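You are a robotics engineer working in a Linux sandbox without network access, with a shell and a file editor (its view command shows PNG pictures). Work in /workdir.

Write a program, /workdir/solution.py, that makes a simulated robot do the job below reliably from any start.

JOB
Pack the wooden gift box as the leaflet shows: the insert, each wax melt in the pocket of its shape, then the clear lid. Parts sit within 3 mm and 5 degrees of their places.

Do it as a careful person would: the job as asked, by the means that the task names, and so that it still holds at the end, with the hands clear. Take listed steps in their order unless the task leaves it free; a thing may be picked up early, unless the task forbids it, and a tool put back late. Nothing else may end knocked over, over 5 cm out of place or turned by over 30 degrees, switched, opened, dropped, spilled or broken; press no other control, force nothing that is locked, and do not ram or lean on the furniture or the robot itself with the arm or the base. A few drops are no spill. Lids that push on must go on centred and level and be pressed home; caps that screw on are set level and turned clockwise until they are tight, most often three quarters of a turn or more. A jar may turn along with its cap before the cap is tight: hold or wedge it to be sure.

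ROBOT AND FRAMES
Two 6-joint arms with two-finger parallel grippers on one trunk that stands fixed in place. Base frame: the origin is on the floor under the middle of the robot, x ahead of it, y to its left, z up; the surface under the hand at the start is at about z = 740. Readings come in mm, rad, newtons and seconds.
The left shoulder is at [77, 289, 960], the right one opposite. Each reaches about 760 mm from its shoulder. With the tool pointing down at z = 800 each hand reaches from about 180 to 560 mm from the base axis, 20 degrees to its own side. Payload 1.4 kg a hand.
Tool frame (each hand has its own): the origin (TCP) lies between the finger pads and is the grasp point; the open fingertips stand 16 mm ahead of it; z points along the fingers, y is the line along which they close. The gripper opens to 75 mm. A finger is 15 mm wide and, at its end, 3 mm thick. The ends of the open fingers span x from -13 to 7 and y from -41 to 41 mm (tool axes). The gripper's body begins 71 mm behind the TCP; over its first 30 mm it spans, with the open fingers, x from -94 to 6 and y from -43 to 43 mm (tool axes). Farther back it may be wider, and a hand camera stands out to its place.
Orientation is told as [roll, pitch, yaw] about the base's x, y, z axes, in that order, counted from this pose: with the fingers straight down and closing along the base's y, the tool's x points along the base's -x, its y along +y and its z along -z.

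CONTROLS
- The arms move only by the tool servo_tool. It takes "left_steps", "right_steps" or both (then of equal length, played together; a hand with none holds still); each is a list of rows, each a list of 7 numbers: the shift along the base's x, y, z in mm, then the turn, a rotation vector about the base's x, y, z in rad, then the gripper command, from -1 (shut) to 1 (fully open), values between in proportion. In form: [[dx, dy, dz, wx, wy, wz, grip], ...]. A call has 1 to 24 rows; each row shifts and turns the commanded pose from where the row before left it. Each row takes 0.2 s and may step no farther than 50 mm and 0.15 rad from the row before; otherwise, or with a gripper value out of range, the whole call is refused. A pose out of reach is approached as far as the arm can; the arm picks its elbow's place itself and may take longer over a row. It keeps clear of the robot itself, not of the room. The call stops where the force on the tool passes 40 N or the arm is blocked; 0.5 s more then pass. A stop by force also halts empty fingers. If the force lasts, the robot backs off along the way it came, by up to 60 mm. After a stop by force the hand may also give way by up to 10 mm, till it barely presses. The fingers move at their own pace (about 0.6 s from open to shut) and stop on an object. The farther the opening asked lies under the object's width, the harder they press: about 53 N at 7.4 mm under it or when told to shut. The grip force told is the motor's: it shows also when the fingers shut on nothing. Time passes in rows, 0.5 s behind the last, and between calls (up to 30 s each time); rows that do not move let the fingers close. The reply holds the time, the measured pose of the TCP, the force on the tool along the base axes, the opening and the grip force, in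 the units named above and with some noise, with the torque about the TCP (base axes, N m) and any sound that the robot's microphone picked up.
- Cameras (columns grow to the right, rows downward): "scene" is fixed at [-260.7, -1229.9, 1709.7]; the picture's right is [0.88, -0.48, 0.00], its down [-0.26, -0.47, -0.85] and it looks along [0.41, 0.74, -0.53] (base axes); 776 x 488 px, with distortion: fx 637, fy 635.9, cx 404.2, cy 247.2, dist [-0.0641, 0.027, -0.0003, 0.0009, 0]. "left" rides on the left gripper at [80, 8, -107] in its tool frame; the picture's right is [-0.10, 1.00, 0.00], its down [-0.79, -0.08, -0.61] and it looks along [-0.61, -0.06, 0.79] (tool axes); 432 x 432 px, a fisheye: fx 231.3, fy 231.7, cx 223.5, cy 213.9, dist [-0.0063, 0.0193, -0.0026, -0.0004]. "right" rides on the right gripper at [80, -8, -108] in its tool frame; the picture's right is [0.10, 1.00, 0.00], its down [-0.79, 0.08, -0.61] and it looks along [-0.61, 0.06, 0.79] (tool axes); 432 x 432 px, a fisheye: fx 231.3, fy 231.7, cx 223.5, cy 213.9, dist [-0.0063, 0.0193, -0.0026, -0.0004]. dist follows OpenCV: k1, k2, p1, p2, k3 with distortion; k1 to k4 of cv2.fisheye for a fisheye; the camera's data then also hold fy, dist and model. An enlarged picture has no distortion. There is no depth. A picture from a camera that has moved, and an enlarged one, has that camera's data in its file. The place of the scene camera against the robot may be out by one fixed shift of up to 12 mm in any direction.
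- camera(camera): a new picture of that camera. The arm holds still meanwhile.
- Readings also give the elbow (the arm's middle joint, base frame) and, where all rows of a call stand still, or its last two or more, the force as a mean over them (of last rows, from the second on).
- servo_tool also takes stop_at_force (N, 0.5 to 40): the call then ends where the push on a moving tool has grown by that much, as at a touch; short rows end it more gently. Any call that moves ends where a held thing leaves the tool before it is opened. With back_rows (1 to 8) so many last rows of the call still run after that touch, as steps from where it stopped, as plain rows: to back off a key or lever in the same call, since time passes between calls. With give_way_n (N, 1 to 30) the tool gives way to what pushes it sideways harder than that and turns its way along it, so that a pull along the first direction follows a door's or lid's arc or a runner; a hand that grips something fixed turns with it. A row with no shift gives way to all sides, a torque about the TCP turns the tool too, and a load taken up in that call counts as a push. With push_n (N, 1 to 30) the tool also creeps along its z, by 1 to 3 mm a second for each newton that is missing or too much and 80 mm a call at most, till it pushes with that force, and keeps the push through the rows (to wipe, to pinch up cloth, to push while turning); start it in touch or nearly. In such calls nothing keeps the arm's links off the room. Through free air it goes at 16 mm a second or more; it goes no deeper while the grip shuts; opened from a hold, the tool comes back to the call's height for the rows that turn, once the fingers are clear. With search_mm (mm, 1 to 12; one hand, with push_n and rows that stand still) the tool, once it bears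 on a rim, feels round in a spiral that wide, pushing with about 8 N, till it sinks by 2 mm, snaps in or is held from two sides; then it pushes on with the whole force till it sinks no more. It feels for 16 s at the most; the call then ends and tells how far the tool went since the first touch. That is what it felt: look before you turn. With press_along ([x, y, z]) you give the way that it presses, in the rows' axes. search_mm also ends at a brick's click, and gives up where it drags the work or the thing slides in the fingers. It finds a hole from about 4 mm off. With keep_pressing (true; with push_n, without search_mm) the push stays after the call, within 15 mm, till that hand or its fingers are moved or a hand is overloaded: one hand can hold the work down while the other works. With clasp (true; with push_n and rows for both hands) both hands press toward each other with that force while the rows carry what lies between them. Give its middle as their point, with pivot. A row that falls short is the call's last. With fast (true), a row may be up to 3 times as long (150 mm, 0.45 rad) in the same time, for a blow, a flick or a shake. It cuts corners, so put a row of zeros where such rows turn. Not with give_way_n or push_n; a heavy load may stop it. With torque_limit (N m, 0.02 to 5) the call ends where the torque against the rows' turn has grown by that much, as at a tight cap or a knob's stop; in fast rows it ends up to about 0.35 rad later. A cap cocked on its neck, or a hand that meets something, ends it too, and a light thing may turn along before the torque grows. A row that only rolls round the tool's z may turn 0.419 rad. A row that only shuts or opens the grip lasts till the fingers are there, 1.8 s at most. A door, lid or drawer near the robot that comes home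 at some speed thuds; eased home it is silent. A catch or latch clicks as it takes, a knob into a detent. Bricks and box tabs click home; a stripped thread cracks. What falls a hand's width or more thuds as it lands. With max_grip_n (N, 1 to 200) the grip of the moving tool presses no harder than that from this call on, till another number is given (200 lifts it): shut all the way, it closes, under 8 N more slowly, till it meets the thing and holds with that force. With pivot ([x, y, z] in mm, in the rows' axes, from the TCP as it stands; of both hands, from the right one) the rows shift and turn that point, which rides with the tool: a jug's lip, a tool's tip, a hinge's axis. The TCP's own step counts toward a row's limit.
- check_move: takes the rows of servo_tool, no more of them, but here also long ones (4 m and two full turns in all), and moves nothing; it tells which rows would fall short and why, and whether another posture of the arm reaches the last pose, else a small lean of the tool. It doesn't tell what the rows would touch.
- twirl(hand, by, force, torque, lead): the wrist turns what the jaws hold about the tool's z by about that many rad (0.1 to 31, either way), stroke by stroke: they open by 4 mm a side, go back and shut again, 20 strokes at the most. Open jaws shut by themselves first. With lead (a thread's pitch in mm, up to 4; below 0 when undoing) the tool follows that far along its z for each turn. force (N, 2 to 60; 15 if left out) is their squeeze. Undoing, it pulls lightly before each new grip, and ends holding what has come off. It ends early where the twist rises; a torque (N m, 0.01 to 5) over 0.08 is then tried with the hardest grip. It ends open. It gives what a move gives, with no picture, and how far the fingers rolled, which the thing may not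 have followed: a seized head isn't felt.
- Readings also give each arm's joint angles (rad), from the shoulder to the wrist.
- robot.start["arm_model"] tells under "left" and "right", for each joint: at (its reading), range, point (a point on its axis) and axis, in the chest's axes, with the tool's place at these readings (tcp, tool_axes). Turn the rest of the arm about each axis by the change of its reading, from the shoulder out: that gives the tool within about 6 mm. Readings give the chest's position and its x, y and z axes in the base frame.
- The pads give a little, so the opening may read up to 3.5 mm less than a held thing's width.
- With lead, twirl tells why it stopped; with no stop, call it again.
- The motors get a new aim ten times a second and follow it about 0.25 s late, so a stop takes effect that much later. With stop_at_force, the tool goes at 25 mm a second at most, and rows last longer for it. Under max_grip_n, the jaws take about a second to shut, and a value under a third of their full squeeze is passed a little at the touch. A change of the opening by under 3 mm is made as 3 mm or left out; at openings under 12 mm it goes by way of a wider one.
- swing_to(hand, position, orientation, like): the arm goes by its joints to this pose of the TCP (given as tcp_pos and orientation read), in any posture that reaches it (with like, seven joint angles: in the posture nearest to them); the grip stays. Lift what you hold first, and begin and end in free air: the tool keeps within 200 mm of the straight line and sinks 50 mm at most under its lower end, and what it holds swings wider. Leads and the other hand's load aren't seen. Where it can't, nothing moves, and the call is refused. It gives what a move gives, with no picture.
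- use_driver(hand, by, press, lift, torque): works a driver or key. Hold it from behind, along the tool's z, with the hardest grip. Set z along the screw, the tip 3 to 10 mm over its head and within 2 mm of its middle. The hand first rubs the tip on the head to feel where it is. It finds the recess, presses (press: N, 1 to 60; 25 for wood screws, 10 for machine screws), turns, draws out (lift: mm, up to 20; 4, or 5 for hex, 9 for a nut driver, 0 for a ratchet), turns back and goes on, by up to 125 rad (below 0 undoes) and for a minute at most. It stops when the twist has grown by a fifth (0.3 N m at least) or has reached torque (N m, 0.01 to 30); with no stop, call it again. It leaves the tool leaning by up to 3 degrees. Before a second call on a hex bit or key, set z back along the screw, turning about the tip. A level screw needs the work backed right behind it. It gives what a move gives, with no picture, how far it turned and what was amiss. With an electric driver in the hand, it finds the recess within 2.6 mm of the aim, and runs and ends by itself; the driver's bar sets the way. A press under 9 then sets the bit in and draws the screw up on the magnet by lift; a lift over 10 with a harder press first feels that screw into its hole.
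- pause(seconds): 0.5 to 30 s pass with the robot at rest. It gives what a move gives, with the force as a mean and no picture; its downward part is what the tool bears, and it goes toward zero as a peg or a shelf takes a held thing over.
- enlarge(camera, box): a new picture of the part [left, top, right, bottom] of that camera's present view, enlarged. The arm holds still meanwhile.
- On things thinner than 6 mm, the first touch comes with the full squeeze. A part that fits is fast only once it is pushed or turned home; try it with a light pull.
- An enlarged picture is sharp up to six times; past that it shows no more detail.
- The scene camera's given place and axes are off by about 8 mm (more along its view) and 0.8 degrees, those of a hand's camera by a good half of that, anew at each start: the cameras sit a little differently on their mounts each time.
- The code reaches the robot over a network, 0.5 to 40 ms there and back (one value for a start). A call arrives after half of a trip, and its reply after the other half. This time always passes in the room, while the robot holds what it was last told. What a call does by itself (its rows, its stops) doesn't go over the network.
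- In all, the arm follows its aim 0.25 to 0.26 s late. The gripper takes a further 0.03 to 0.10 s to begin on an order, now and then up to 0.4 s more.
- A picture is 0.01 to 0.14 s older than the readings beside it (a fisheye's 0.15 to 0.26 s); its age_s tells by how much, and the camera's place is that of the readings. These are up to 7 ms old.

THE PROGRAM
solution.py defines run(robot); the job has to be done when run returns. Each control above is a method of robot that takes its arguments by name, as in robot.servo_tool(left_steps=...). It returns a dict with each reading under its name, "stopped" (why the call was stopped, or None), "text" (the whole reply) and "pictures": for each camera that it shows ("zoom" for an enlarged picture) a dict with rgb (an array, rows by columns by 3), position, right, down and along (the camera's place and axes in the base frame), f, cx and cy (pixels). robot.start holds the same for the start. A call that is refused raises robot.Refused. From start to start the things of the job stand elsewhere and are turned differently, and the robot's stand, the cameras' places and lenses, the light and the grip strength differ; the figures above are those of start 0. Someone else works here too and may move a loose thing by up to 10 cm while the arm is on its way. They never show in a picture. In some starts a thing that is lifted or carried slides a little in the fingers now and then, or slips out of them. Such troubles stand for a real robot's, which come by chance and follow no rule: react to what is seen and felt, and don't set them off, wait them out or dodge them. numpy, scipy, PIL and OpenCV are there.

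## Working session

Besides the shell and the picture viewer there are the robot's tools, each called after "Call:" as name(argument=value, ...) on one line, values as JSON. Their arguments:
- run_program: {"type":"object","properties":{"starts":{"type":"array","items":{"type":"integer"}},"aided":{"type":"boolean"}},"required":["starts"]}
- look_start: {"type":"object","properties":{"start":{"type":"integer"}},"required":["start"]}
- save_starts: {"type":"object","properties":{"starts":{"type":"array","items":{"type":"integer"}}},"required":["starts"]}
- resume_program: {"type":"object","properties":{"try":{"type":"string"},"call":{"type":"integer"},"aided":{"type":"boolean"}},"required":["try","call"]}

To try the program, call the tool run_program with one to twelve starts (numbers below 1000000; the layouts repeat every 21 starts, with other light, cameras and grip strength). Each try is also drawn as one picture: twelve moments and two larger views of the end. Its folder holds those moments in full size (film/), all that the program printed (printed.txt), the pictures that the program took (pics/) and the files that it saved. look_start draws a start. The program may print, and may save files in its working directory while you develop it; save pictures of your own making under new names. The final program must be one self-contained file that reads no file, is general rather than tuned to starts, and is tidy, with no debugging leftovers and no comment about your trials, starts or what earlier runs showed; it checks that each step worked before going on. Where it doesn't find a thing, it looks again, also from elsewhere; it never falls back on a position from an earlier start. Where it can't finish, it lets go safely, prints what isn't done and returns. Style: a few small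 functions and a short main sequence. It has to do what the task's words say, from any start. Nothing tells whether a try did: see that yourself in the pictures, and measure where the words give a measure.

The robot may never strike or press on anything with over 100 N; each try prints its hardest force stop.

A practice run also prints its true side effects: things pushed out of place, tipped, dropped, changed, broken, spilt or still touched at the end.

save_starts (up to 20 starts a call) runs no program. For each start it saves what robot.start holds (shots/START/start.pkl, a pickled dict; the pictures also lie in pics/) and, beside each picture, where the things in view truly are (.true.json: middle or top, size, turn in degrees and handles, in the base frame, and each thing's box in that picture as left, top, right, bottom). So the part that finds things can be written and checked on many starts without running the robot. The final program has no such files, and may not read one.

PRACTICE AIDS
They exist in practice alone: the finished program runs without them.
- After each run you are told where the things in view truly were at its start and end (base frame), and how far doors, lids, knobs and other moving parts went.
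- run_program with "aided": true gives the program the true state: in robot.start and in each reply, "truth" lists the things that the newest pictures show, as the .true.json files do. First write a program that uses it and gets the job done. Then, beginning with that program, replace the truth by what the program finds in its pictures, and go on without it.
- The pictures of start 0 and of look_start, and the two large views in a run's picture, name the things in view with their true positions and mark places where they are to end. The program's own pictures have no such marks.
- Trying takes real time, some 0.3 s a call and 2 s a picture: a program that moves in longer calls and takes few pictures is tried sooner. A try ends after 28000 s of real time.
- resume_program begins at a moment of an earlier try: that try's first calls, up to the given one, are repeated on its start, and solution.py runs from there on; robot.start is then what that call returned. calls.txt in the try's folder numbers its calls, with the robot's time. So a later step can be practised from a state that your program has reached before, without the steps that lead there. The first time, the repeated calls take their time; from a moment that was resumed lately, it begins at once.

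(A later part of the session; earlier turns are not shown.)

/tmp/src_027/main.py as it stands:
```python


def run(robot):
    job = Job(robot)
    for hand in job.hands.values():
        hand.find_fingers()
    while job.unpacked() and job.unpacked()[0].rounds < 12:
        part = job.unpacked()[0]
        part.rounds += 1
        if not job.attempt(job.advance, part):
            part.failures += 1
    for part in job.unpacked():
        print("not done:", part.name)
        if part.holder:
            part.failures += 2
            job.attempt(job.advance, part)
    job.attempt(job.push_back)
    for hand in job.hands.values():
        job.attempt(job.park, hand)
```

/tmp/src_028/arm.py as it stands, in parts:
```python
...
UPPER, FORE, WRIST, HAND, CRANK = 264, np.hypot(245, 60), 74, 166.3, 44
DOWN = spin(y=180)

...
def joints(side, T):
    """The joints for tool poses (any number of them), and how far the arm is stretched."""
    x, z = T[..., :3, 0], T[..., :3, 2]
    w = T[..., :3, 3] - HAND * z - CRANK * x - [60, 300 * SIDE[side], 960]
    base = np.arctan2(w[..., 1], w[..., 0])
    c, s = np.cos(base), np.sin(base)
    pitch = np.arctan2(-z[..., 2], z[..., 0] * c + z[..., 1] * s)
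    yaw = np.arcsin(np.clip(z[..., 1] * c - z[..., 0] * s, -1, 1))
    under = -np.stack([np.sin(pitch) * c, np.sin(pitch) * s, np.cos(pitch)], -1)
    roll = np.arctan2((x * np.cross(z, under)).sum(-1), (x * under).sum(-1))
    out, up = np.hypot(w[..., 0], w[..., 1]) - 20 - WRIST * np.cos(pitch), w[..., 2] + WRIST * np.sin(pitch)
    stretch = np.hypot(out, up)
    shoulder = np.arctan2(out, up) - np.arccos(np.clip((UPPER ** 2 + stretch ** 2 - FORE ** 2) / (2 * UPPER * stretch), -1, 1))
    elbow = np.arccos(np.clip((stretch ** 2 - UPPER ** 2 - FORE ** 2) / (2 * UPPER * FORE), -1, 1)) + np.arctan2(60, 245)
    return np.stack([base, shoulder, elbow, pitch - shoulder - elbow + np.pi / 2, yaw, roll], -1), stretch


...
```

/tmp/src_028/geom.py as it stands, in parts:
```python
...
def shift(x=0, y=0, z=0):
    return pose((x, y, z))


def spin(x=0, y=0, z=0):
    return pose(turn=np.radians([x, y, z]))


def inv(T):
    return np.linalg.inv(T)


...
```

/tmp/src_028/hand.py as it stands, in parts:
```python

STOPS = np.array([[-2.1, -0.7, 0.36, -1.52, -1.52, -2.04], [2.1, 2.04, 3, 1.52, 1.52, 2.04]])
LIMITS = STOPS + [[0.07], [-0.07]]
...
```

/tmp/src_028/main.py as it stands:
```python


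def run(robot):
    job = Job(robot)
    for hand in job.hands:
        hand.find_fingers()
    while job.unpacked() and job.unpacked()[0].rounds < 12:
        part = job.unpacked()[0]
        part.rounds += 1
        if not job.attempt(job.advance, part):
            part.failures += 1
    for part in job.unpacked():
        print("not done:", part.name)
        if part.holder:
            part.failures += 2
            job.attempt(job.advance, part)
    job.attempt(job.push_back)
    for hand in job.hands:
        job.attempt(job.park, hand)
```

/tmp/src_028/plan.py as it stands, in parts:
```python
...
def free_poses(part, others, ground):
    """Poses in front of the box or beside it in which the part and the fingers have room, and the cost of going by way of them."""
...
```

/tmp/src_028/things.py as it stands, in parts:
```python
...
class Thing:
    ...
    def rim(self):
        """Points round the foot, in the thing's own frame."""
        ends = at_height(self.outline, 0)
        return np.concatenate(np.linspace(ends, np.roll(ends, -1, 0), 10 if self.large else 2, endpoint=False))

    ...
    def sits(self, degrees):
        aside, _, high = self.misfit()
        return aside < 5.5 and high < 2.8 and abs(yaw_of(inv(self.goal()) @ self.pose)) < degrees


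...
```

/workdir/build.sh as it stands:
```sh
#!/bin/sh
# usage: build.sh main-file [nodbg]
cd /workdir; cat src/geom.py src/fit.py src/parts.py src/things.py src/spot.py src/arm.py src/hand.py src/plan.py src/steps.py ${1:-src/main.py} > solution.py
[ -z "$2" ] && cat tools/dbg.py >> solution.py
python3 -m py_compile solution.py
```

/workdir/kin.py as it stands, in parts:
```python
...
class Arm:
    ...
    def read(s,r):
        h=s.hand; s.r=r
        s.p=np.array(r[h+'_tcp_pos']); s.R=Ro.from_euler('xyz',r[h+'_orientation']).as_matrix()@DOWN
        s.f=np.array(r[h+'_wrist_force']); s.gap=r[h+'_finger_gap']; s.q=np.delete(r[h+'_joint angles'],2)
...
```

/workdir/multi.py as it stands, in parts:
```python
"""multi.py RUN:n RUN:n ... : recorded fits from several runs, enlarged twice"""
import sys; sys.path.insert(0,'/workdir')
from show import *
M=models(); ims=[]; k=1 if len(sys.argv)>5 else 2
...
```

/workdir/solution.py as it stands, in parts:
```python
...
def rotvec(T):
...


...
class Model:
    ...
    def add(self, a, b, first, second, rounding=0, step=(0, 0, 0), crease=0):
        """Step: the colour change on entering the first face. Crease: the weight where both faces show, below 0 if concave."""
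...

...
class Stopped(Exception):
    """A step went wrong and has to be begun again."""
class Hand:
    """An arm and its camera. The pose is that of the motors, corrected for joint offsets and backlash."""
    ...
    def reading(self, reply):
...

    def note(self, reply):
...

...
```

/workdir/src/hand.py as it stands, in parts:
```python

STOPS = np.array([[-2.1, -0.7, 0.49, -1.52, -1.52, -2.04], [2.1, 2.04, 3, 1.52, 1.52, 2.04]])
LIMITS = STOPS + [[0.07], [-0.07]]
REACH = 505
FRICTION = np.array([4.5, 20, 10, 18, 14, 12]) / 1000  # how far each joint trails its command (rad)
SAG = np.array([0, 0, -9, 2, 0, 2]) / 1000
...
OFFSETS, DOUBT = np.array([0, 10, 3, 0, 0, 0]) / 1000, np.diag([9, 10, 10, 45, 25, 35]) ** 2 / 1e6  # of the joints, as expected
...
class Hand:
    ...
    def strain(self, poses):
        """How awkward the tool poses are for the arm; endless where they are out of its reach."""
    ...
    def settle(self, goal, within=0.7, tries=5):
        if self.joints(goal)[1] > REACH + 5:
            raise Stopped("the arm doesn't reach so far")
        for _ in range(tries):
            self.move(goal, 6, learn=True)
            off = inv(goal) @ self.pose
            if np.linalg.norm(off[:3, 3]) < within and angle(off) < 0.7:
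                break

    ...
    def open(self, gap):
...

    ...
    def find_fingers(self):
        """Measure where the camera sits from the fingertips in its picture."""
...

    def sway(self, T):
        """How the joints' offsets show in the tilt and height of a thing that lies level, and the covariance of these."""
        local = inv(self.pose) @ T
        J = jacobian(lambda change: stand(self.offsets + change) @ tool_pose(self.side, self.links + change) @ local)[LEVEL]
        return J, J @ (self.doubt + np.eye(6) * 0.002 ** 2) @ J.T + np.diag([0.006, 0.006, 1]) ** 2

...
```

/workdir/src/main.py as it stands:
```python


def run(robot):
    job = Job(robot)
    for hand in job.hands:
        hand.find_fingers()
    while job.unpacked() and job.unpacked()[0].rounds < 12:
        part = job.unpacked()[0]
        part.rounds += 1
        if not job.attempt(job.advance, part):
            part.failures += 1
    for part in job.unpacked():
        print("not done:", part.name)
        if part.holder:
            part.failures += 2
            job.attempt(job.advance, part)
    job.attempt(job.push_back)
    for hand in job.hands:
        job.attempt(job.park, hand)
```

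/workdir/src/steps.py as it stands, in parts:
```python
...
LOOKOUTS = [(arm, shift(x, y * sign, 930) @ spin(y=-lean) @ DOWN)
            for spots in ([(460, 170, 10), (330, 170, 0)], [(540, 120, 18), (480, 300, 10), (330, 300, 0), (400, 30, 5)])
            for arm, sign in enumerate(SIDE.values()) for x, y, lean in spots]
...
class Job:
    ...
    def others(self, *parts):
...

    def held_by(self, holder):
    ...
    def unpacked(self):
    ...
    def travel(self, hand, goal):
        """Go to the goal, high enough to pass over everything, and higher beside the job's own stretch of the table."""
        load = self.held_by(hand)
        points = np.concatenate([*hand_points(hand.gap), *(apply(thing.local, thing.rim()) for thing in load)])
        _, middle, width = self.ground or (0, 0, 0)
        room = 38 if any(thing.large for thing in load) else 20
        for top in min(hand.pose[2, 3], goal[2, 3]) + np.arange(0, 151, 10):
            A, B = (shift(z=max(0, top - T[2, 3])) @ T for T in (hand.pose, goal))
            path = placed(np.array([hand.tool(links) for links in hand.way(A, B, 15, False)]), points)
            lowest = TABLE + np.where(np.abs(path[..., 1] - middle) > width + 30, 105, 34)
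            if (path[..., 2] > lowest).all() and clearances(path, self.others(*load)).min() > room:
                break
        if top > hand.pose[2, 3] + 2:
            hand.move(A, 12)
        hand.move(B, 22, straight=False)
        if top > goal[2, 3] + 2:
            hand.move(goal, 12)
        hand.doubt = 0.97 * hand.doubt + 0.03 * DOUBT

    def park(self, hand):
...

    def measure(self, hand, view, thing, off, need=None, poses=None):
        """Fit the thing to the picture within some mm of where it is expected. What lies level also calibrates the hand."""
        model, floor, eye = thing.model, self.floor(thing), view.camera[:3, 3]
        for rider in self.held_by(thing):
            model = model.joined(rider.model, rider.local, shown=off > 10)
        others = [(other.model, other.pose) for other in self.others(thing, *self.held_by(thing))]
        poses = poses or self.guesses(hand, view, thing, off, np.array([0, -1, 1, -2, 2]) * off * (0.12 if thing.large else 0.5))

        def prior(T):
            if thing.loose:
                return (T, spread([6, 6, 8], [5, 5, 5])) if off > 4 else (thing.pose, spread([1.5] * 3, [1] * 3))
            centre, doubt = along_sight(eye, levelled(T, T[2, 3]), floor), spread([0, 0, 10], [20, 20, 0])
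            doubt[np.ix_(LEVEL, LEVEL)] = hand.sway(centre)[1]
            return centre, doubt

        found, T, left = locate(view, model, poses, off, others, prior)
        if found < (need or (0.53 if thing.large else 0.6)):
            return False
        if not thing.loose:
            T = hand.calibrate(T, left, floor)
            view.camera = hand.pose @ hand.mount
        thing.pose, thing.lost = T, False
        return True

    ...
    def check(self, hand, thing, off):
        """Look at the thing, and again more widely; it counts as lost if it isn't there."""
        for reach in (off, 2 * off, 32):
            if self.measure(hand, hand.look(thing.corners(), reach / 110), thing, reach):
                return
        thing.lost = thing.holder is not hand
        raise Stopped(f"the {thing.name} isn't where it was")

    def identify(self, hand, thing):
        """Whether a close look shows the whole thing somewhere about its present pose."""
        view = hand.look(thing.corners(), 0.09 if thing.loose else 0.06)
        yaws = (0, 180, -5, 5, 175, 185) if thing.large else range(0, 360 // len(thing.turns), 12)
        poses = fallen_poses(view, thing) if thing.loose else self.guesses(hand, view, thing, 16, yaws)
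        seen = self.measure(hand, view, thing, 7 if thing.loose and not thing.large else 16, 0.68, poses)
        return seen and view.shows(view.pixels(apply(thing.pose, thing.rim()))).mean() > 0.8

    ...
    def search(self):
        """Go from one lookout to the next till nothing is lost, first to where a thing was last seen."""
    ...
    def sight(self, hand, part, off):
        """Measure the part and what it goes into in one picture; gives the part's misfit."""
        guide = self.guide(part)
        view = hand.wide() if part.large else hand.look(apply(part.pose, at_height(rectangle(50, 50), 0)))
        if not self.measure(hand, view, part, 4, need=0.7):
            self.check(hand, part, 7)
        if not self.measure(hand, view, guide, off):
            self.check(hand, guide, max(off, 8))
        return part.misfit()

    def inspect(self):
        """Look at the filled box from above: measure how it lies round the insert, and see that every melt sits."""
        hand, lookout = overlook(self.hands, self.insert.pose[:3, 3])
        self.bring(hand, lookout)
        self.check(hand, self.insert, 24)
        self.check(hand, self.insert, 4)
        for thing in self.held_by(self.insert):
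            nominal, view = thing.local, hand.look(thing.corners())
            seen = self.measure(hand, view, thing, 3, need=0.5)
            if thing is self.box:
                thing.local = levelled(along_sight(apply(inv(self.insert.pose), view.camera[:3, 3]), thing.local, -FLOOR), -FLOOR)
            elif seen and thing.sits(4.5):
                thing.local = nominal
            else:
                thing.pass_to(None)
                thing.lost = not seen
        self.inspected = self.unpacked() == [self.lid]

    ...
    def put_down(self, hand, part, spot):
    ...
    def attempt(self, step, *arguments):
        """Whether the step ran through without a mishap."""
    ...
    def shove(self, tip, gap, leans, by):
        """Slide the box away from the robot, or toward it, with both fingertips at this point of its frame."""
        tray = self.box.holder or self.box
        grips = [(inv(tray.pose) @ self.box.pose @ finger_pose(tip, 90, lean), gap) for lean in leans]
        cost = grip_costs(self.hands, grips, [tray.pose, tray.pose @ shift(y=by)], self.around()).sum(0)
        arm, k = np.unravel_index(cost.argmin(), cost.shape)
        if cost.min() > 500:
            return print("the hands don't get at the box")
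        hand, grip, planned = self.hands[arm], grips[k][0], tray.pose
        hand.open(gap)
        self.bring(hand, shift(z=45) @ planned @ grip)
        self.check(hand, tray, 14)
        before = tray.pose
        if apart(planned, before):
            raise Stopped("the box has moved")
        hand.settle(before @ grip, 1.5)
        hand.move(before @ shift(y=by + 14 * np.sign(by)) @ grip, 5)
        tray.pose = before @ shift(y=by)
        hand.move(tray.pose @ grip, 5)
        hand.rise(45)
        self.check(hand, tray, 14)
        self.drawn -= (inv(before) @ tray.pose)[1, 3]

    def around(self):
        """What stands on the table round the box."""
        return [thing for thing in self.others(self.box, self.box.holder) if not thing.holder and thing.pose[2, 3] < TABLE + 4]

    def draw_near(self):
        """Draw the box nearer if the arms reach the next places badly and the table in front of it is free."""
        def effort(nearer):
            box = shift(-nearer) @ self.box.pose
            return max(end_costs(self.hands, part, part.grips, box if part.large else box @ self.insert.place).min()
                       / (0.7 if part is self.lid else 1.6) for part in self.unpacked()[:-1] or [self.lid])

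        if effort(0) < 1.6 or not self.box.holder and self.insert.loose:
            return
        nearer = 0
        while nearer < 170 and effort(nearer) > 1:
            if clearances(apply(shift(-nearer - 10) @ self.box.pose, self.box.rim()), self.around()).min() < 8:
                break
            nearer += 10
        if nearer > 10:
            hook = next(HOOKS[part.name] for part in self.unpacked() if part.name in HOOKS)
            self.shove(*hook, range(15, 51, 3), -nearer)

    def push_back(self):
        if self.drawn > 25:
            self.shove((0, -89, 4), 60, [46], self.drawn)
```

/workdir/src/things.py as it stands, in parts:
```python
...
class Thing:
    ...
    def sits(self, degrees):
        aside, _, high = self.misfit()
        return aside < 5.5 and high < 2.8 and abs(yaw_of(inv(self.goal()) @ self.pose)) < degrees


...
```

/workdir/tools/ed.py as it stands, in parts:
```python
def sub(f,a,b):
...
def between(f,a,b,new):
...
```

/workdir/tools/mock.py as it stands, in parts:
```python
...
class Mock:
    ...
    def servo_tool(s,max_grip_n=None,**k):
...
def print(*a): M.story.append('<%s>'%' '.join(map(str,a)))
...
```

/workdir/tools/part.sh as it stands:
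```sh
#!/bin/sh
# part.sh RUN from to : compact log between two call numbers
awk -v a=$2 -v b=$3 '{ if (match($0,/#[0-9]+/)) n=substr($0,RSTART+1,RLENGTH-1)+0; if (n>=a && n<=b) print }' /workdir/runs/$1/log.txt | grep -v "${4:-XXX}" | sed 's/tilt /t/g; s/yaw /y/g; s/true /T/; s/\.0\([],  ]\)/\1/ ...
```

```bash
cd /workdir && PYTHONPATH=tools python3 - <<'E'
from ed import *
between('src/arm.py','    stretch = np.hypot(out, up)\n','    return np.stack([base, shoulder','''    stretch = np.hypot(out, up)
    span = np.minimum(stretch, FULL_STRETCH)
    shoulder = np.arctan2(out, up) - np.arccos(np.clip((UPPER ** 2 + span ** 2 - FORE ** 2) / (2 * UPPER * span), -1, 1))
    elbow = np.arccos(np.clip((span ** 2 - UPPER ** 2 - FORE ** 2) / (2 * UPPER * FORE), -1, 1)) + np.arctan2(60, 245)
''')
sub('src/arm.py','DOWN = spin(y=180)','FULL_STRETCH, REACH = 510, 500  # from shoulder to wrist: the most that is commanded, and that is planned\nDOWN = spin(y=180)')
sub('src/hand.py','REACH = 505\n','')
sub('src/hand.py','REACH + 5','FULL_STRETCH')
sub('src/hand.py','[-2.1, -0.7, 0.49,','[-2.1, -0.7, 0.36,')
sub('src/hand.py','np.diag([0.006, 0.006, 1]) ** 2','np.diag([0.006, 0.006, 1.4]) ** 2')
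sub('src/hand.py','''    def sway(self, T):''','''    def distrust(self, share):
        self.doubt = (1 - share) * self.doubt + share * DOUBT

    def sway(self, T):''')
sub('src/steps.py','hand.doubt = 0.97 * hand.doubt + 0.03 * DOUBT','hand.distrust(0.08)')
sub('src/steps.py','(540, 120, 18)','(520, 140, 24)')
sub('src/steps.py','off, need=None, poses=None):','off, strict=0, poses=None):')
sub('src/steps.py','if found < (need or (0.53 if thing.large else 0.6)):','if found - strict < (0.64 if thing is self.box else 0.53 if thing is self.insert and self.lid.holder else 0.6):')
sub('src/steps.py','''thing, reach):
                return
''','''thing, reach):
                return
            hand.distrust(0.3)
''')
sub('src/steps.py','else 16, 0.68, poses)','else 16, 0.08, poses)')
sub('src/steps.py','part, 4, need=0.7)','part, 4, strict=0.08)')
sub('src/steps.py','thing, 3, need=0.5)','thing, 3, strict=-0.1)')
sub('src/steps.py','''see that every melt sits."""''','''see that every melt sits, or else the lid."""''')
sub('src/steps.py','''        for thing in self.held_by(self.insert):
            nominal''','''        for thing in [self.lid] if self.lid.holder else self.held_by(self.insert):
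            nominal''')
sub('src/things.py','aside < 5.5 and high < 2.8 and','aside < 5.5 and high < (4.5 if self.name == "lid" else 2.8) and')
sub('src/steps.py','[tray.pose, tray.pose @ shift(y=by)], self.around())','[tray.pose, tray.pose @ shift(y=by)], self.strays())')
between('src/steps.py','    def around(self):','    def draw_near','''    def strays(self):
        """What lies round the box, or loose on it."""
        return [thing for thing in self.others(self.box, self.box.holder) if not thing.holder]

''')
sub('src/steps.py','self.box.rim()), self.around())','self.box.rim()), self.strays())')
between('src/steps.py','    def push_back(self):','XXXX','') if False else None
s=open('src/steps.py').read(); i=s.index('    def push_back(self):')
s=s[:i]+'''    def finish(self):
        """See that the lid sits, and push the box back to where it stood."""
        if not self.unpacked():
            self.search()
            self.inspect()
        if self.drawn > 25 and not self.unpacked():
            self.shove((0, -89, 4), 60, [46], self.drawn)

    def pack(self):
        """Work at the first part that isn't packed, till none is left or one has had its share of tries."""
        while self.unpacked() and self.unpacked()[0].rounds < 14:
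            part = self.unpacked()[0]
            part.rounds += 1
            if not self.attempt(self.advance, part):
                part.failures += 1

    def let_go(self, hand):
        """Put down what the hand still holds, and take it clear."""
        for part in self.held_by(hand):
            part.failures += 2
            self.attempt(self.advance, part)
        self.attempt(self.park, hand)
'''
open('src/steps.py','w').write(s)
open('src/main.py','w').write('''

def run(robot):
    job = Job(robot)
    for hand in job.hands:
        hand.find_fingers()
    for _ in range(3):
        job.pack()
        if job.attempt(job.finish) and not job.unpacked():
            break
    for hand in job.hands:
        job.let_go(hand)
    for part in job.unpacked():
        print("not done:", part.name)
''')
E
grep -n "need=" tools/*.py | cut -c1-80; sed -i 's/need=2/strict=2/' tools/*.py; ./build.sh && python3 tools/mock.py 2 2>&1 | tail -30
```

```text
tools/caldata.py:16:        job.measure(h,v,t,4 if r['ok'] and max(r['found'])>0
tools/flexdata.py:15:        job.measure(h,v,t,4 if r['ok'] else 20,need=2); f,T
tools/mock.py:62:def measure(job,hand,view,thing,off,need=0,poses=None):
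  File "<string>", line 1252, in attempt
  File "<string>", line 1247, in advance
  File "<string>", line 1176, in put_in
  File "<string>", line 1111, in sight
TypeError: measure() got an unexpected keyword argument 'strict'

18 38 S insR27 v insL24 Traceback (most recent call last):
  File "/workdir/tools/mock.py", line 86, in <module>
    try: run(M)
         ~~~^^^
  File "<string>", line 1335, in run
  File "<string>", line 1319, in pack
  File "<string>", line 1252, in attempt
  File "<string>", line 1247, in advance
  File "<string>", line 1176, in put_in
  File "<string>", line 1111, in sight
TypeError: measure() got an unexpected keyword argument 'strict'

19 37 SSS insR27 v insR39 Traceback (most recent call last):
  File "/workdir/tools/mock.py", line 86, in <module>
    try: run(M)
         ~~~^^^
  File "<string>", line 1335, in run
  File "<string>", line 1319, in pack
  File "<string>", line 1252, in attempt
  File "<string>", line 1247, in advance
  File "<string>", line 1176, in put_in
  File "<string>", line 1111, in sight
TypeError: measure() got an unexpected keyword argument 'strict'
```

```bash
cd /workdir && sed -i 's/off,need=0,poses/off,strict=0,poses/' tools/mock.py && PYTHONPATH=tools python3 - <<'E'
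from ed import *
s=open('src/steps.py').read(); i=s.index('    def let_go(self, hand):')
s=s[:i]+'''    def let_go(self, hand):
        """Put down what the hand still holds, and take it clear."""
        for part in self.held_by(hand):
            spots, costs = free_poses(part, self.others(part), self.ground)
            if len(spots):
                self.put_down(hand, part, spots[np.argmin(costs + hand.strain(spots @ inv(part.local)))])
        self.park(hand)
'''
open('src/steps.py','w').write(s)
sub('src/main.py','''    for hand in job.hands:
        job.let_go(hand)''','''    for hand in 2 * job.hands:
        job.attempt(job.let_go, hand)''')
E
./build.sh && python3 tools/mock.py 2 2>&1 | tail -30
```

```text
0 193 SSS insR21 staR27 hexR33 heaR36 triR12 squR18 droR24 shove-30 lidL6 v lidR30 shove30
1 164 SSSS insR15 staR18 hexR24 heaR33 triR6 squR12 droR21 lidL45
2 172 SS insR45 staL36 hexL30 heaL27 triL24 squL27 droL12 shove-30 lidL30 shove30
3 178 SSSS insR24 staR24 hexR30 heaR0 v heaL30 triR12 squR18 droL15 lidL42
4 179 SSS insR30 staR30 hexR36 heaL30 triR18 squR27 droR30 shove-40 lidL33 shove39
5 218 S shove-50 insR45 staR42 hexL48 heaR15 v heaL45 triR30 squL39 droL15 v droL30 shove-100 lidL36 shove150 {hit lid}
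6 198 SSS insR48 staR45 hexL42 heaL45 triR33 squL33 droR0 v droL27 shove-90 lidL30 shove89
7 231 SSS insR24 v insR39 staL0 v staR42 hexR45 heaL0 v heaL42 triR27 squR36 droL39 shove-90 lidL36 shove89
8 219 SSS insR42 staR42 hexR48 heaR18 v heaL48 triR30 squR39 droR0 v droL33 shove-100 lidL39 shove100
9 155 SSSS insR15 staR15 hexR21 heaL12 triR3 squL6 droL0 lidL15
10 162 SSSS insR18 staR21 hexL33 heaL30 triR24 squR15 droR21 lidL39
11 179 SSS insR15 v insL27 staL36 hexL30 heaL33 triL24 squL18 droL15 shove-20 lidL30
12 210 SSSS insR21 staR27 hexR30 heaR0 v heaR36 triR18 squR21 droL30 shove-30 lidL15 v lidR33 shove30
13 182 SSSS insR27 staR30 hexR33 heaL36 triR18 squR24 droL33 shove-40 lidL39 shove40
14 174 SS insR45 staL33 hexL27 heaR0 v heaL27 triL21 squL18 droL12 lidL36
15 no truth for box
16 184 SS insR0 v insL12 staL33 hexL30 heaL27 triL21 squL15 droL15 shove-30 lidL27 shove30
17 192 SS insR39 staR33 hexL33 heaL0 v heaL30 triR21 squL24 droL0 shove-40 lidL33 shove39
18 183 S insR27 v insL24 staL45 hexL39 heaL39 triL30 squL27 droL21 shove-80 lidL27 shove79
19 213 SSS insR27 v insR39 staR42 hexR45 heaR0 v heaL42 triR30 squR36 droL30 shove-100 lidL36 shove99
```

```bash
cd /workdir && cat > tools/drop.py <<'E'

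# ---- drop harness: every part is let fall once on its way
DROP = dict(done=set(), hand=None, rng=None)
_travel, _send = Job.travel, Hand.send
def travel(job, hand, goal):
    if DROP['rng'] is None: DROP['rng'] = np.random.default_rng(int(abs(job.hands[0].lens['f']) * 1000) % 100000)
    load = job.held_by(hand)
    if load and load[0].name not in DROP['done']: DROP.update(hand=hand, part=load[0])
    try: _travel(job, hand, goal)
    finally: DROP['hand'] = None
def send(hand, poses, **o):
    if DROP['hand'] is hand and len(poses) > 9:
        DROP['done'].add(DROP['part'].name); DROP['hand'] = None
        k = int(DROP['rng'].uniform(0.1, 0.95) * len(poses)); grips = [-1] * k + [(hand.gap + 10) / 37.5 - 1] * 3
        rows = []
        for goal, g in zip([*poses, *poses[-1:] * 3], grips):
            step, hand.aim = np.r_[goal[:3, 3] - hand.aim[:3, 3], rotvec(goal @ inv(hand.aim))], goal
            count = int(max(np.linalg.norm(step[:3]) / 49, np.linalg.norm(step[3:]) / 0.148)) + 1
            rows += [[*(step / count).tolist(), float(g)]] * count
        for j in range(len(rows) % 24 - 24, len(rows), 24):
            if rows[max(j, 0):j + 24]:
                r = hand.robot.servo_tool(**{hand.side + '_steps': rows[max(j, 0):j + 24]}); hand.note(r)
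                if r['stopped']: hand.aim = hand.reading(r); raise Stopped(r['stopped'])
        raise Stopped('DROPPED %s %d/%d' % (DROP['part'].name, k, len(poses)))
    _send(hand, poses, **o)
Job.travel, Hand.send = travel, send
E
./build.sh && cat tools/drop.py >> solution.py && python3 -m py_compile solution.py
```

```text
(no output)
```

Call:
run_program(starts=[43,45,46,51], aided=true)

```text
start 43: the program ran to its end; ended at 225 s after 128 calls; force stops 0; side effects: none; picture: runs/032_start43/film.png
truly, at the start (base frame, mm): cream box insert middle [515.0, -271.0, 754.0], turned -2.0 degrees; pink heart wax melt middle [311.0, 11.0, 751.0], turned -24.0 degrees; orange hexagon wax melt middle [343.0, 131.0, 751.0], turned 179.0 degrees; yellow star wax melt middle [388.0, 18.0, 751.0], turned 54.0 degrees; blue drop wax melt middle [372.0, -93.0, 751.0], turned 18.0 degrees; green square wax melt middle [366.0, -290.0, 751.0], turned 154.0 degrees; purple triangle wax melt middle [362.0, -212.0, 751.0], turned 86.0 degrees; clear ribboned lid middle [498.0, 144.0, 767.0], turned -5.0 degrees; mould funnel middle [373.0, 315.0, 754.0], turned -80.0 degrees; wooden gift box middle [518.0, -75.0, 749.0], turned -90.0 degrees; pink mould half middle [478.0, 320.0, 786.0], turned -70.0 degrees; yellow mould band middle [343.0, 415.0, 746.0], turned -99.0 degrees
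truly, at the end (base frame, mm): cream box insert middle [518.0, -75.0, 760.0], turned -90.0 degrees; pink heart wax melt middle [311.0, 11.0, 751.0], turned -24.0 degrees; orange hexagon wax melt middle [343.0, 131.0, 751.0], turned 179.0 degrees; yellow star wax melt middle [484.0, -72.0, 765.0], turned 99.0 degrees; blue drop wax melt middle [372.0, -93.0, 751.0], turned 18.0 degrees; green square wax melt middle [366.0, -290.0, 751.0], turned 154.0 degrees; purple triangle wax melt middle [362.0, -212.0, 751.0], turned 86.0 degrees; clear ribboned lid middle [498.0, 144.0, 767.0], turned -5.0 degrees; yellow mould band middle [343.0, 415.0, 746.0], turned -99.0 degrees; mould funnel middle [373.0, 315.0, 754.0], turned -80.0 degrees; red mould band middle [343.0, 515.0, 746.0], turned -85.0 degrees; pink mould half middle [478.0, 320.0, 786.0], turned -70.0 degrees; steel mould foot middle [458.0, 465.0, 757.0], turned -90.0 degrees; blue mould band middle [373.0, 615.0, 746.0], turned -78.0 degrees; pink mould half middle [478.0, 605.0, 786.0], turned 75.0 degrees; pin stand middle [463.0, 700.0, 767.0], turned -90.0 degrees
DROPPED insert 20/41
the star isn't where it was
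DROPPED star 14/22
the star or its place is out of reach
the star or its place is out of reach
the star or its place is out of reach
the star or its place is out of reach
the star or its place is out of reach
the star or its place is out of reach
the star or its place is out of reach
the star or its place is out of reach
the star or its place is out of reach
the star or its place is out of reach
the star or its place is out of reach
the star or its place is out of reach
not done: star
not done: hexagon
not done: heart
not done: triangle
not done: square
not done: drop
not done: lid

start 45: the program ran to its end; ended at 360 s after 214 calls; force stops 0; side effects: none; picture: runs/032_start45/film.png
truly, at the start (base frame, mm): cream box insert middle [521.0, -258.0, 754.0], turned -1.0 degrees; pink heart wax melt middle [287.0, -280.0, 751.0], turned 157.0 degrees; orange hexagon wax melt middle [392.0, -7.0, 751.0], turned -56.0 degrees; yellow star wax melt middle [328.0, -54.0, 751.0], turned -91.0 degrees; blue drop wax melt middle [392.0, 98.0, 751.0], turned -126.0 degrees; green square wax melt middle [385.0, -233.0, 751.0], turned 76.0 degrees; purple triangle wax melt middle [364.0, -132.0, 751.0], turned -96.0 degrees; clear ribboned lid middle [508.0, 224.0, 767.0], turned 1.0 degrees; mould funnel middle [373.0, 365.0, 754.0], turned -80.0 degrees; wooden gift box middle [518.0, -25.0, 749.0], turned -90.0 degrees; pink mould half middle [478.0, 370.0, 786.0], turned -70.0 degrees; yellow mould band middle [343.0, 465.0, 746.0], turned -99.0 degrees
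truly, at the end (base frame, mm): cream box insert middle [516.0, -26.0, 760.0], turned -90.0 degrees; pink heart wax melt middle [287.0, -280.0, 751.0], turned 157.0 degrees; orange hexagon wax melt middle [461.0, -26.0, 769.0], turned -156.0 degrees; yellow star wax melt middle [549.0, -88.0, 761.0], turned -90.0 degrees; blue drop wax melt middle [392.0, 98.0, 751.0], turned -126.0 degrees; green square wax melt middle [385.0, -233.0, 751.0], turned 76.0 degrees; purple triangle wax melt middle [364.0, -132.0, 751.0], turned -96.0 degrees; clear ribboned lid middle [508.0, 224.0, 767.0], turned 1.0 degrees; mould funnel middle [373.0, 365.0, 754.0], turned -80.0 degrees; yellow mould band middle [343.0, 465.0, 746.0], turned -99.0 degrees; pink mould half middle [478.0, 370.0, 786.0], turned -70.0 degrees; red mould band middle [343.0, 565.0, 746.0], turned -85.0 degrees; steel mould foot middle [458.0, 515.0, 757.0], turned -90.0 degrees; blue mould band middle [373.0, 665.0, 746.0], turned -78.0 degrees; pink mould half middle [478.0, 655.0, 786.0], turned 75.0 degrees; pin stand middle [463.0, 750.0, 767.0], turned -90.0 degrees
DROPPED insert 24/50
DROPPED star 10/15
DROPPED hexagon 6/11
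the hexagon or its place is out of reach
the hexagon or its place is out of reach
the hexagon or its place is out of reach
the hexagon or its place is out of reach
the hexagon or its place is out of reach
the hexagon or its place is out of reach
the hexagon or its place is out of reach
the hexagon or its place is out of reach
the hexagon or its place is out of reach
the hexagon or its place is out of reach
the hexagon or its place is out of reach
the hexagon or its place is out of reach
the hexagon or its place is out of reach
not done: hexagon
not done: heart
not done: triangle
not done: square
not done: drop
not done: lid

start 46: the program ran to its end; ended at 1060 s after 674 calls; force stops 0; side effects: none; picture: runs/032_start46/film.png
truly, at the start (base frame, mm): cream box insert middle [560.0, -256.0, 754.0], turned -1.0 degrees; pink heart wax melt middle [433.0, -77.0, 751.0], turned -119.0 degrees; orange hexagon wax melt middle [356.0, -74.0, 751.0], turned 60.0 degrees; yellow star wax melt middle [340.0, 120.0, 751.0], turned -105.0 degrees; blue drop wax melt middle [367.0, -220.0, 751.0], turned 124.0 degrees; green square wax melt middle [421.0, -151.0, 751.0], turned -76.0 degrees; purple triangle wax melt middle [439.0, 44.0, 751.0], turned -153.0 degrees; clear ribboned lid middle [512.0, 210.0, 767.0], turned -7.0 degrees; wooden gift box middle [568.0, -25.0, 749.0], turned -90.0 degrees; mould funnel middle [423.0, 365.0, 754.0], turned -80.0 degrees
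truly, at the end (base frame, mm): cream box insert middle [551.0, -25.0, 760.0], turned -91.0 degrees; pink heart wax melt middle [584.0, 36.0, 761.0], turned -91.0 degrees; orange hexagon wax melt middle [583.0, -27.0, 761.0], turned 29.0 degrees; yellow star wax melt middle [584.0, -88.0, 761.0], turned -92.0 degrees; blue drop wax melt middle [522.0, 38.0, 761.0], turned -91.0 degrees; green square wax melt middle [519.0, -25.0, 761.0], turned -91.0 degrees; purple triangle wax melt middle [516.0, -90.0, 761.0], turned 149.0 degrees; clear ribboned lid middle [552.0, -25.0, 773.0], turned -92.0 degrees; mould funnel middle [423.0, 365.0, 754.0], turned -80.0 degrees; yellow mould band middle [393.0, 465.0, 746.0], turned -99.0 degrees; red mould band middle [393.0, 565.0, 746.0], turned -85.0 degrees; pink mould half middle [528.0, 370.0, 786.0], turned -70.0 degrees; steel mould foot middle [508.0, 515.0, 757.0], turned -90.0 degrees; blue mould band middle [423.0, 665.0, 746.0], turned -78.0 degrees; pink mould half middle [528.0, 655.0, 786.0], turned 75.0 degrees
DROPPED insert 26/53
DROPPED star 12/19
DROPPED hexagon 8/15
the heart has moved
DROPPED heart 2/13
DROPPED triangle 14/19
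DROPPED square 3/13
the drop has moved
DROPPED drop 13/54
DROPPED lid 16/34

start 51: the program ran to its end; ended at 386 s after 230 calls; force stops 0; side effects: none; picture: runs/032_start51/film.png
truly, at the start (base frame, mm): cream box insert middle [364.0, -195.0, 754.0], turned -2.0 degrees; pink heart wax melt middle [291.0, -87.0, 751.0], turned 72.0 degrees; orange hexagon wax melt middle [246.0, 166.0, 751.0], turned 11.0 degrees; yellow star wax melt middle [330.0, 102.0, 751.0], turned -6.0 degrees; blue drop wax melt middle [302.0, -27.0, 751.0], turned 97.0 degrees; green square wax melt middle [236.0, 29.0, 751.0], turned 180.0 degrees; purple triangle wax melt middle [234.0, 98.0, 751.0], turned 142.0 degrees; clear ribboned lid middle [423.0, 260.0, 767.0], turned 15.0 degrees; wooden gift box middle [468.0, 25.0, 749.0], turned -90.0 degrees; pink mould half middle [428.0, 420.0, 786.0], turned -70.0 degrees; mould funnel middle [323.0, 415.0, 754.0], turned -80.0 degrees; yellow mould band middle [293.0, 515.0, 746.0], turned -99.0 degrees; leaflet middle [680.0, 9.0, 873.0], turned -90.0 degrees; steel mould foot middle [408.0, 565.0, 757.0], turned -90.0 degrees
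truly, at the end (base frame, mm): cream box insert middle [464.0, 23.0, 760.0], turned -91.0 degrees; pink heart wax melt middle [291.0, -87.0, 751.0], turned 72.0 degrees; orange hexagon wax melt middle [358.0, 100.0, 757.0], turned -93.0 degrees; yellow star wax melt middle [494.0, -37.0, 761.0], turned -19.0 degrees; blue drop wax melt middle [302.0, -27.0, 751.0], turned 97.0 degrees; green square wax melt middle [236.0, 29.0, 751.0], turned 180.0 degrees; purple triangle wax melt middle [234.0, 98.0, 751.0], turned 142.0 degrees; clear ribboned lid middle [423.0, 260.0, 767.0], turned 15.0 degrees; mould funnel middle [323.0, 415.0, 754.0], turned -80.0 degrees; pink mould half middle [428.0, 420.0, 786.0], turned -70.0 degrees; yellow mould band middle [293.0, 515.0, 746.0], turned -99.0 degrees; steel mould foot middle [408.0, 565.0, 757.0], turned -90.0 degrees; red mould band middle [293.0, 615.0, 746.0], turned -85.0 degrees; blue mould band middle [323.0, 715.0, 746.0], turned -78.0 degrees; pink mould half middle [428.0, 705.0, 786.0], turned 75.0 degrees; leaflet middle [682.0, 565.0, 873.0], turned -90.0 degrees
DROPPED insert 21/44
DROPPED star 8/13
the star has moved
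DROPPED hexagon 8/16
the hexagon or its place is out of reach
the hexagon or its place is out of reach
the hexagon or its place is out of reach
the hexagon or its place is out of reach
the hexagon or its place is out of reach
the hexagon or its place is out of reach
the hexagon or its place is out of reach
the hexagon or its place is out of reach
the hexagon or its place is out of reach
the hexagon or its place is out of reach
the hexagon or its place is out of reach
the hexagon or its place is out of reach
the hexagon or its place is out of reach
not done: hexagon
not done: heart
not done: triangle
not done: square
not done: drop
not done: lid
```

```bash
cd /workdir && python3 tools/sum.py 032 | sed 's/leave//g; s/  */ /g' | cut -c1-260
```

```text
032_start43 S S S 
 inse#29R in <#48 DROPPED insert 20/41> S 
 inse#54R in (1.7 8.6) 
 star#84R <#89 the star isn't where it was> S 
 star#98R in <#119 DROPPED star 14/22> S <#125 the star or its place is out of reach> <#125 the star or its place is out of reach> <#125 the star or its place is out of reach> <#125 the star or its place is out of reach> <#125 the star or its place is out of r
 END calls 128 sim 225 cpu 34
032_start45 S S S S 
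 inse#32R in <#55 DROPPED insert 24/50> S 
 inse#60R in (3.4 4.7) 
 star#91R in <#109 DROPPED star 10/15> S 
 star#115R in (0.7 0.4) 
 hexa#158L in <#178 DROPPED hexagon 6/11> S S S S <#211 the hexagon or its place is out of reach> <#211 the hexagon or its place is out of reach> <#211 the hexagon or its place is out of reach> <#211 the hexagon or its place is out of reach> <#211 the hexagon 
 END calls 214 sim 360 cpu 56
032_start46 S S S 
 inse#31R in <#50 DROPPED insert 26/53> S 
 inse#55R in (3.3 3.8) 
 star#90R in <#109 DROPPED star 12/19> S 
 star#115R in (1.2 3.0) 
 hexa#161R in <#176 DROPPED hexagon 8/15> S 
 hexa#182R down 
 hexa#214R in (0.5 2.8) 
 hear#249L <#256 the heart has moved> 
 hear#257L in <#288 DROPPED heart 2/13> S 
 hear#298L in (0.8 6.0) 
 tria#342R in <#361 DROPPED triangle 14/19> S 
 tria#367R in (0.2 3.3) 
 squa#407R in <#423 DROPPED square 3/13> S 
 squa#429R in (1.4 2.0) 
 drop#467R <#471 the drop has moved> 
 drop#472R in <#484 DROPPED drop 13/54> S 
 drop#490L in (0.3 2.0) 
 shove#550 
 inspect#567 
 lid#577L in <#601 DROPPED lid 16/34> S 
 inspect#607 
 lid#621L in (1.3 7.9) 
 inspect#663 
 END calls 674 sim 1060 cpu 103
032_start51 S S S S S S S 
 inse#49R in <#72 DROPPED insert 21/44> S 
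 inse#78R in (2.8 3.7) 
 star#109R in <#125 DROPPED star 8/13> S S 
 star#139R <#147 the star has moved> 
 star#148L in (0.6 0.0) 
 hexa#186R in <#213 DROPPED hexagon 8/16> S S <#227 the hexagon or its place is out of reach> <#227 the hexagon or its place is out of reach> <#227 the hexagon or its place is out of reach> <#227 the hexagon or its place is out of reach> <#227 the hexagon or i
 END calls 230 sim 386 cpu 52
```

```bash
cd /workdir && for a in "43 119 125" "45 178 211" "51 213 227"; do set -- $a; tools/part.sh 032_start$1 $2 $3 'PRINT\|RECOVER\|travel' | head -14; done; python3 multi.py 032_start43:125 032_start45:211 032_start51:227 032_start43:124 032_start45:210 032_start51:226
```

```text
 #125 star ok 0.89(9) f810 [474.7 -76. 763.1] y102.1 t91.5 T[484, -72] z739 y99 t90
SURVEY #125 lost [] right [ 0. 12.8 4.5 -22.8 -14.2 9.6]
 #189 hexagon FAIL 0.40(4) f675 [472. -24. 740.] y0 t0 T[461, -26] z758 y-156 t180
SURVEY #189 lost ['hexagon'] right [ -0. 4.9 -6. -30.4 -20.7 18.7]
 #197 hexagon FAIL 0.17(4) f1042 [472. -36. 740.] y0 t0 T[461, -26] z758 y-156 t180
 #198 hexagon FAIL 0.18(4) f1094 [456. 68. 740.] y0 t0 T[461, -26] z758 y-156 t180
SURVEY #198 lost ['hexagon'] left [ 0. 12.6 0.8 87.1 35.8 32.6]
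 #201 hexagon FAIL 0.06(4) f1396 [492. -40. 740.] y0 t0 T[461, -26] z758 y-156 t180
 #202 hexagon FAIL 0.28(4) f1172 [464. 524. 740.] y0 t0 T[461, -26] z758 y-156 t180
 #203 hexagon FAIL 0.08(4) f1369 [460. -32. 740.] y0 t0 T[461, -26] z758 y-156 t180
SURVEY #203 lost ['hexagon'] left [ 0. 12.6 0.8 87.1 35.8 32.6]
 #210 hexagon FAIL 0.19(4) f1158 [468. -16. 740.] y0 t0 T[461, -26] z758 y-156 t180
 #211 hexagon ok 1.00(4) f1421 [ 901.4 -126.8 673.2] y51.5 t59.6 T[461, -26] z758 y-156 t180
SURVEY #211 lost [] right [ -0. 4.9 -6. -30.4 -20.7 18.7]
 #223 hexagon FAIL 0.14(4) f722 [392. 4. 740.] y0 t0 T[358, 100] z732 y-93 t90
 #224 hexagon FAIL 0.18(4) f724 [392. 36. 740.] y0 t0 T[358, 100] z732 y-93 t90
SURVEY #224 lost ['hexagon'] left [ 0. 16.4 -1.1 -43.5 -4.5 -27.7]
 #227 hexagon ok 1.00(4) f822 [349.2 100.2 754.9] y-92.8 t89.9 T[358, 100] z732 y-93 t90
SURVEY #227 lost [] left [ 0. 16.4 -1.1 -43.5 -4.5 -27.7]
```

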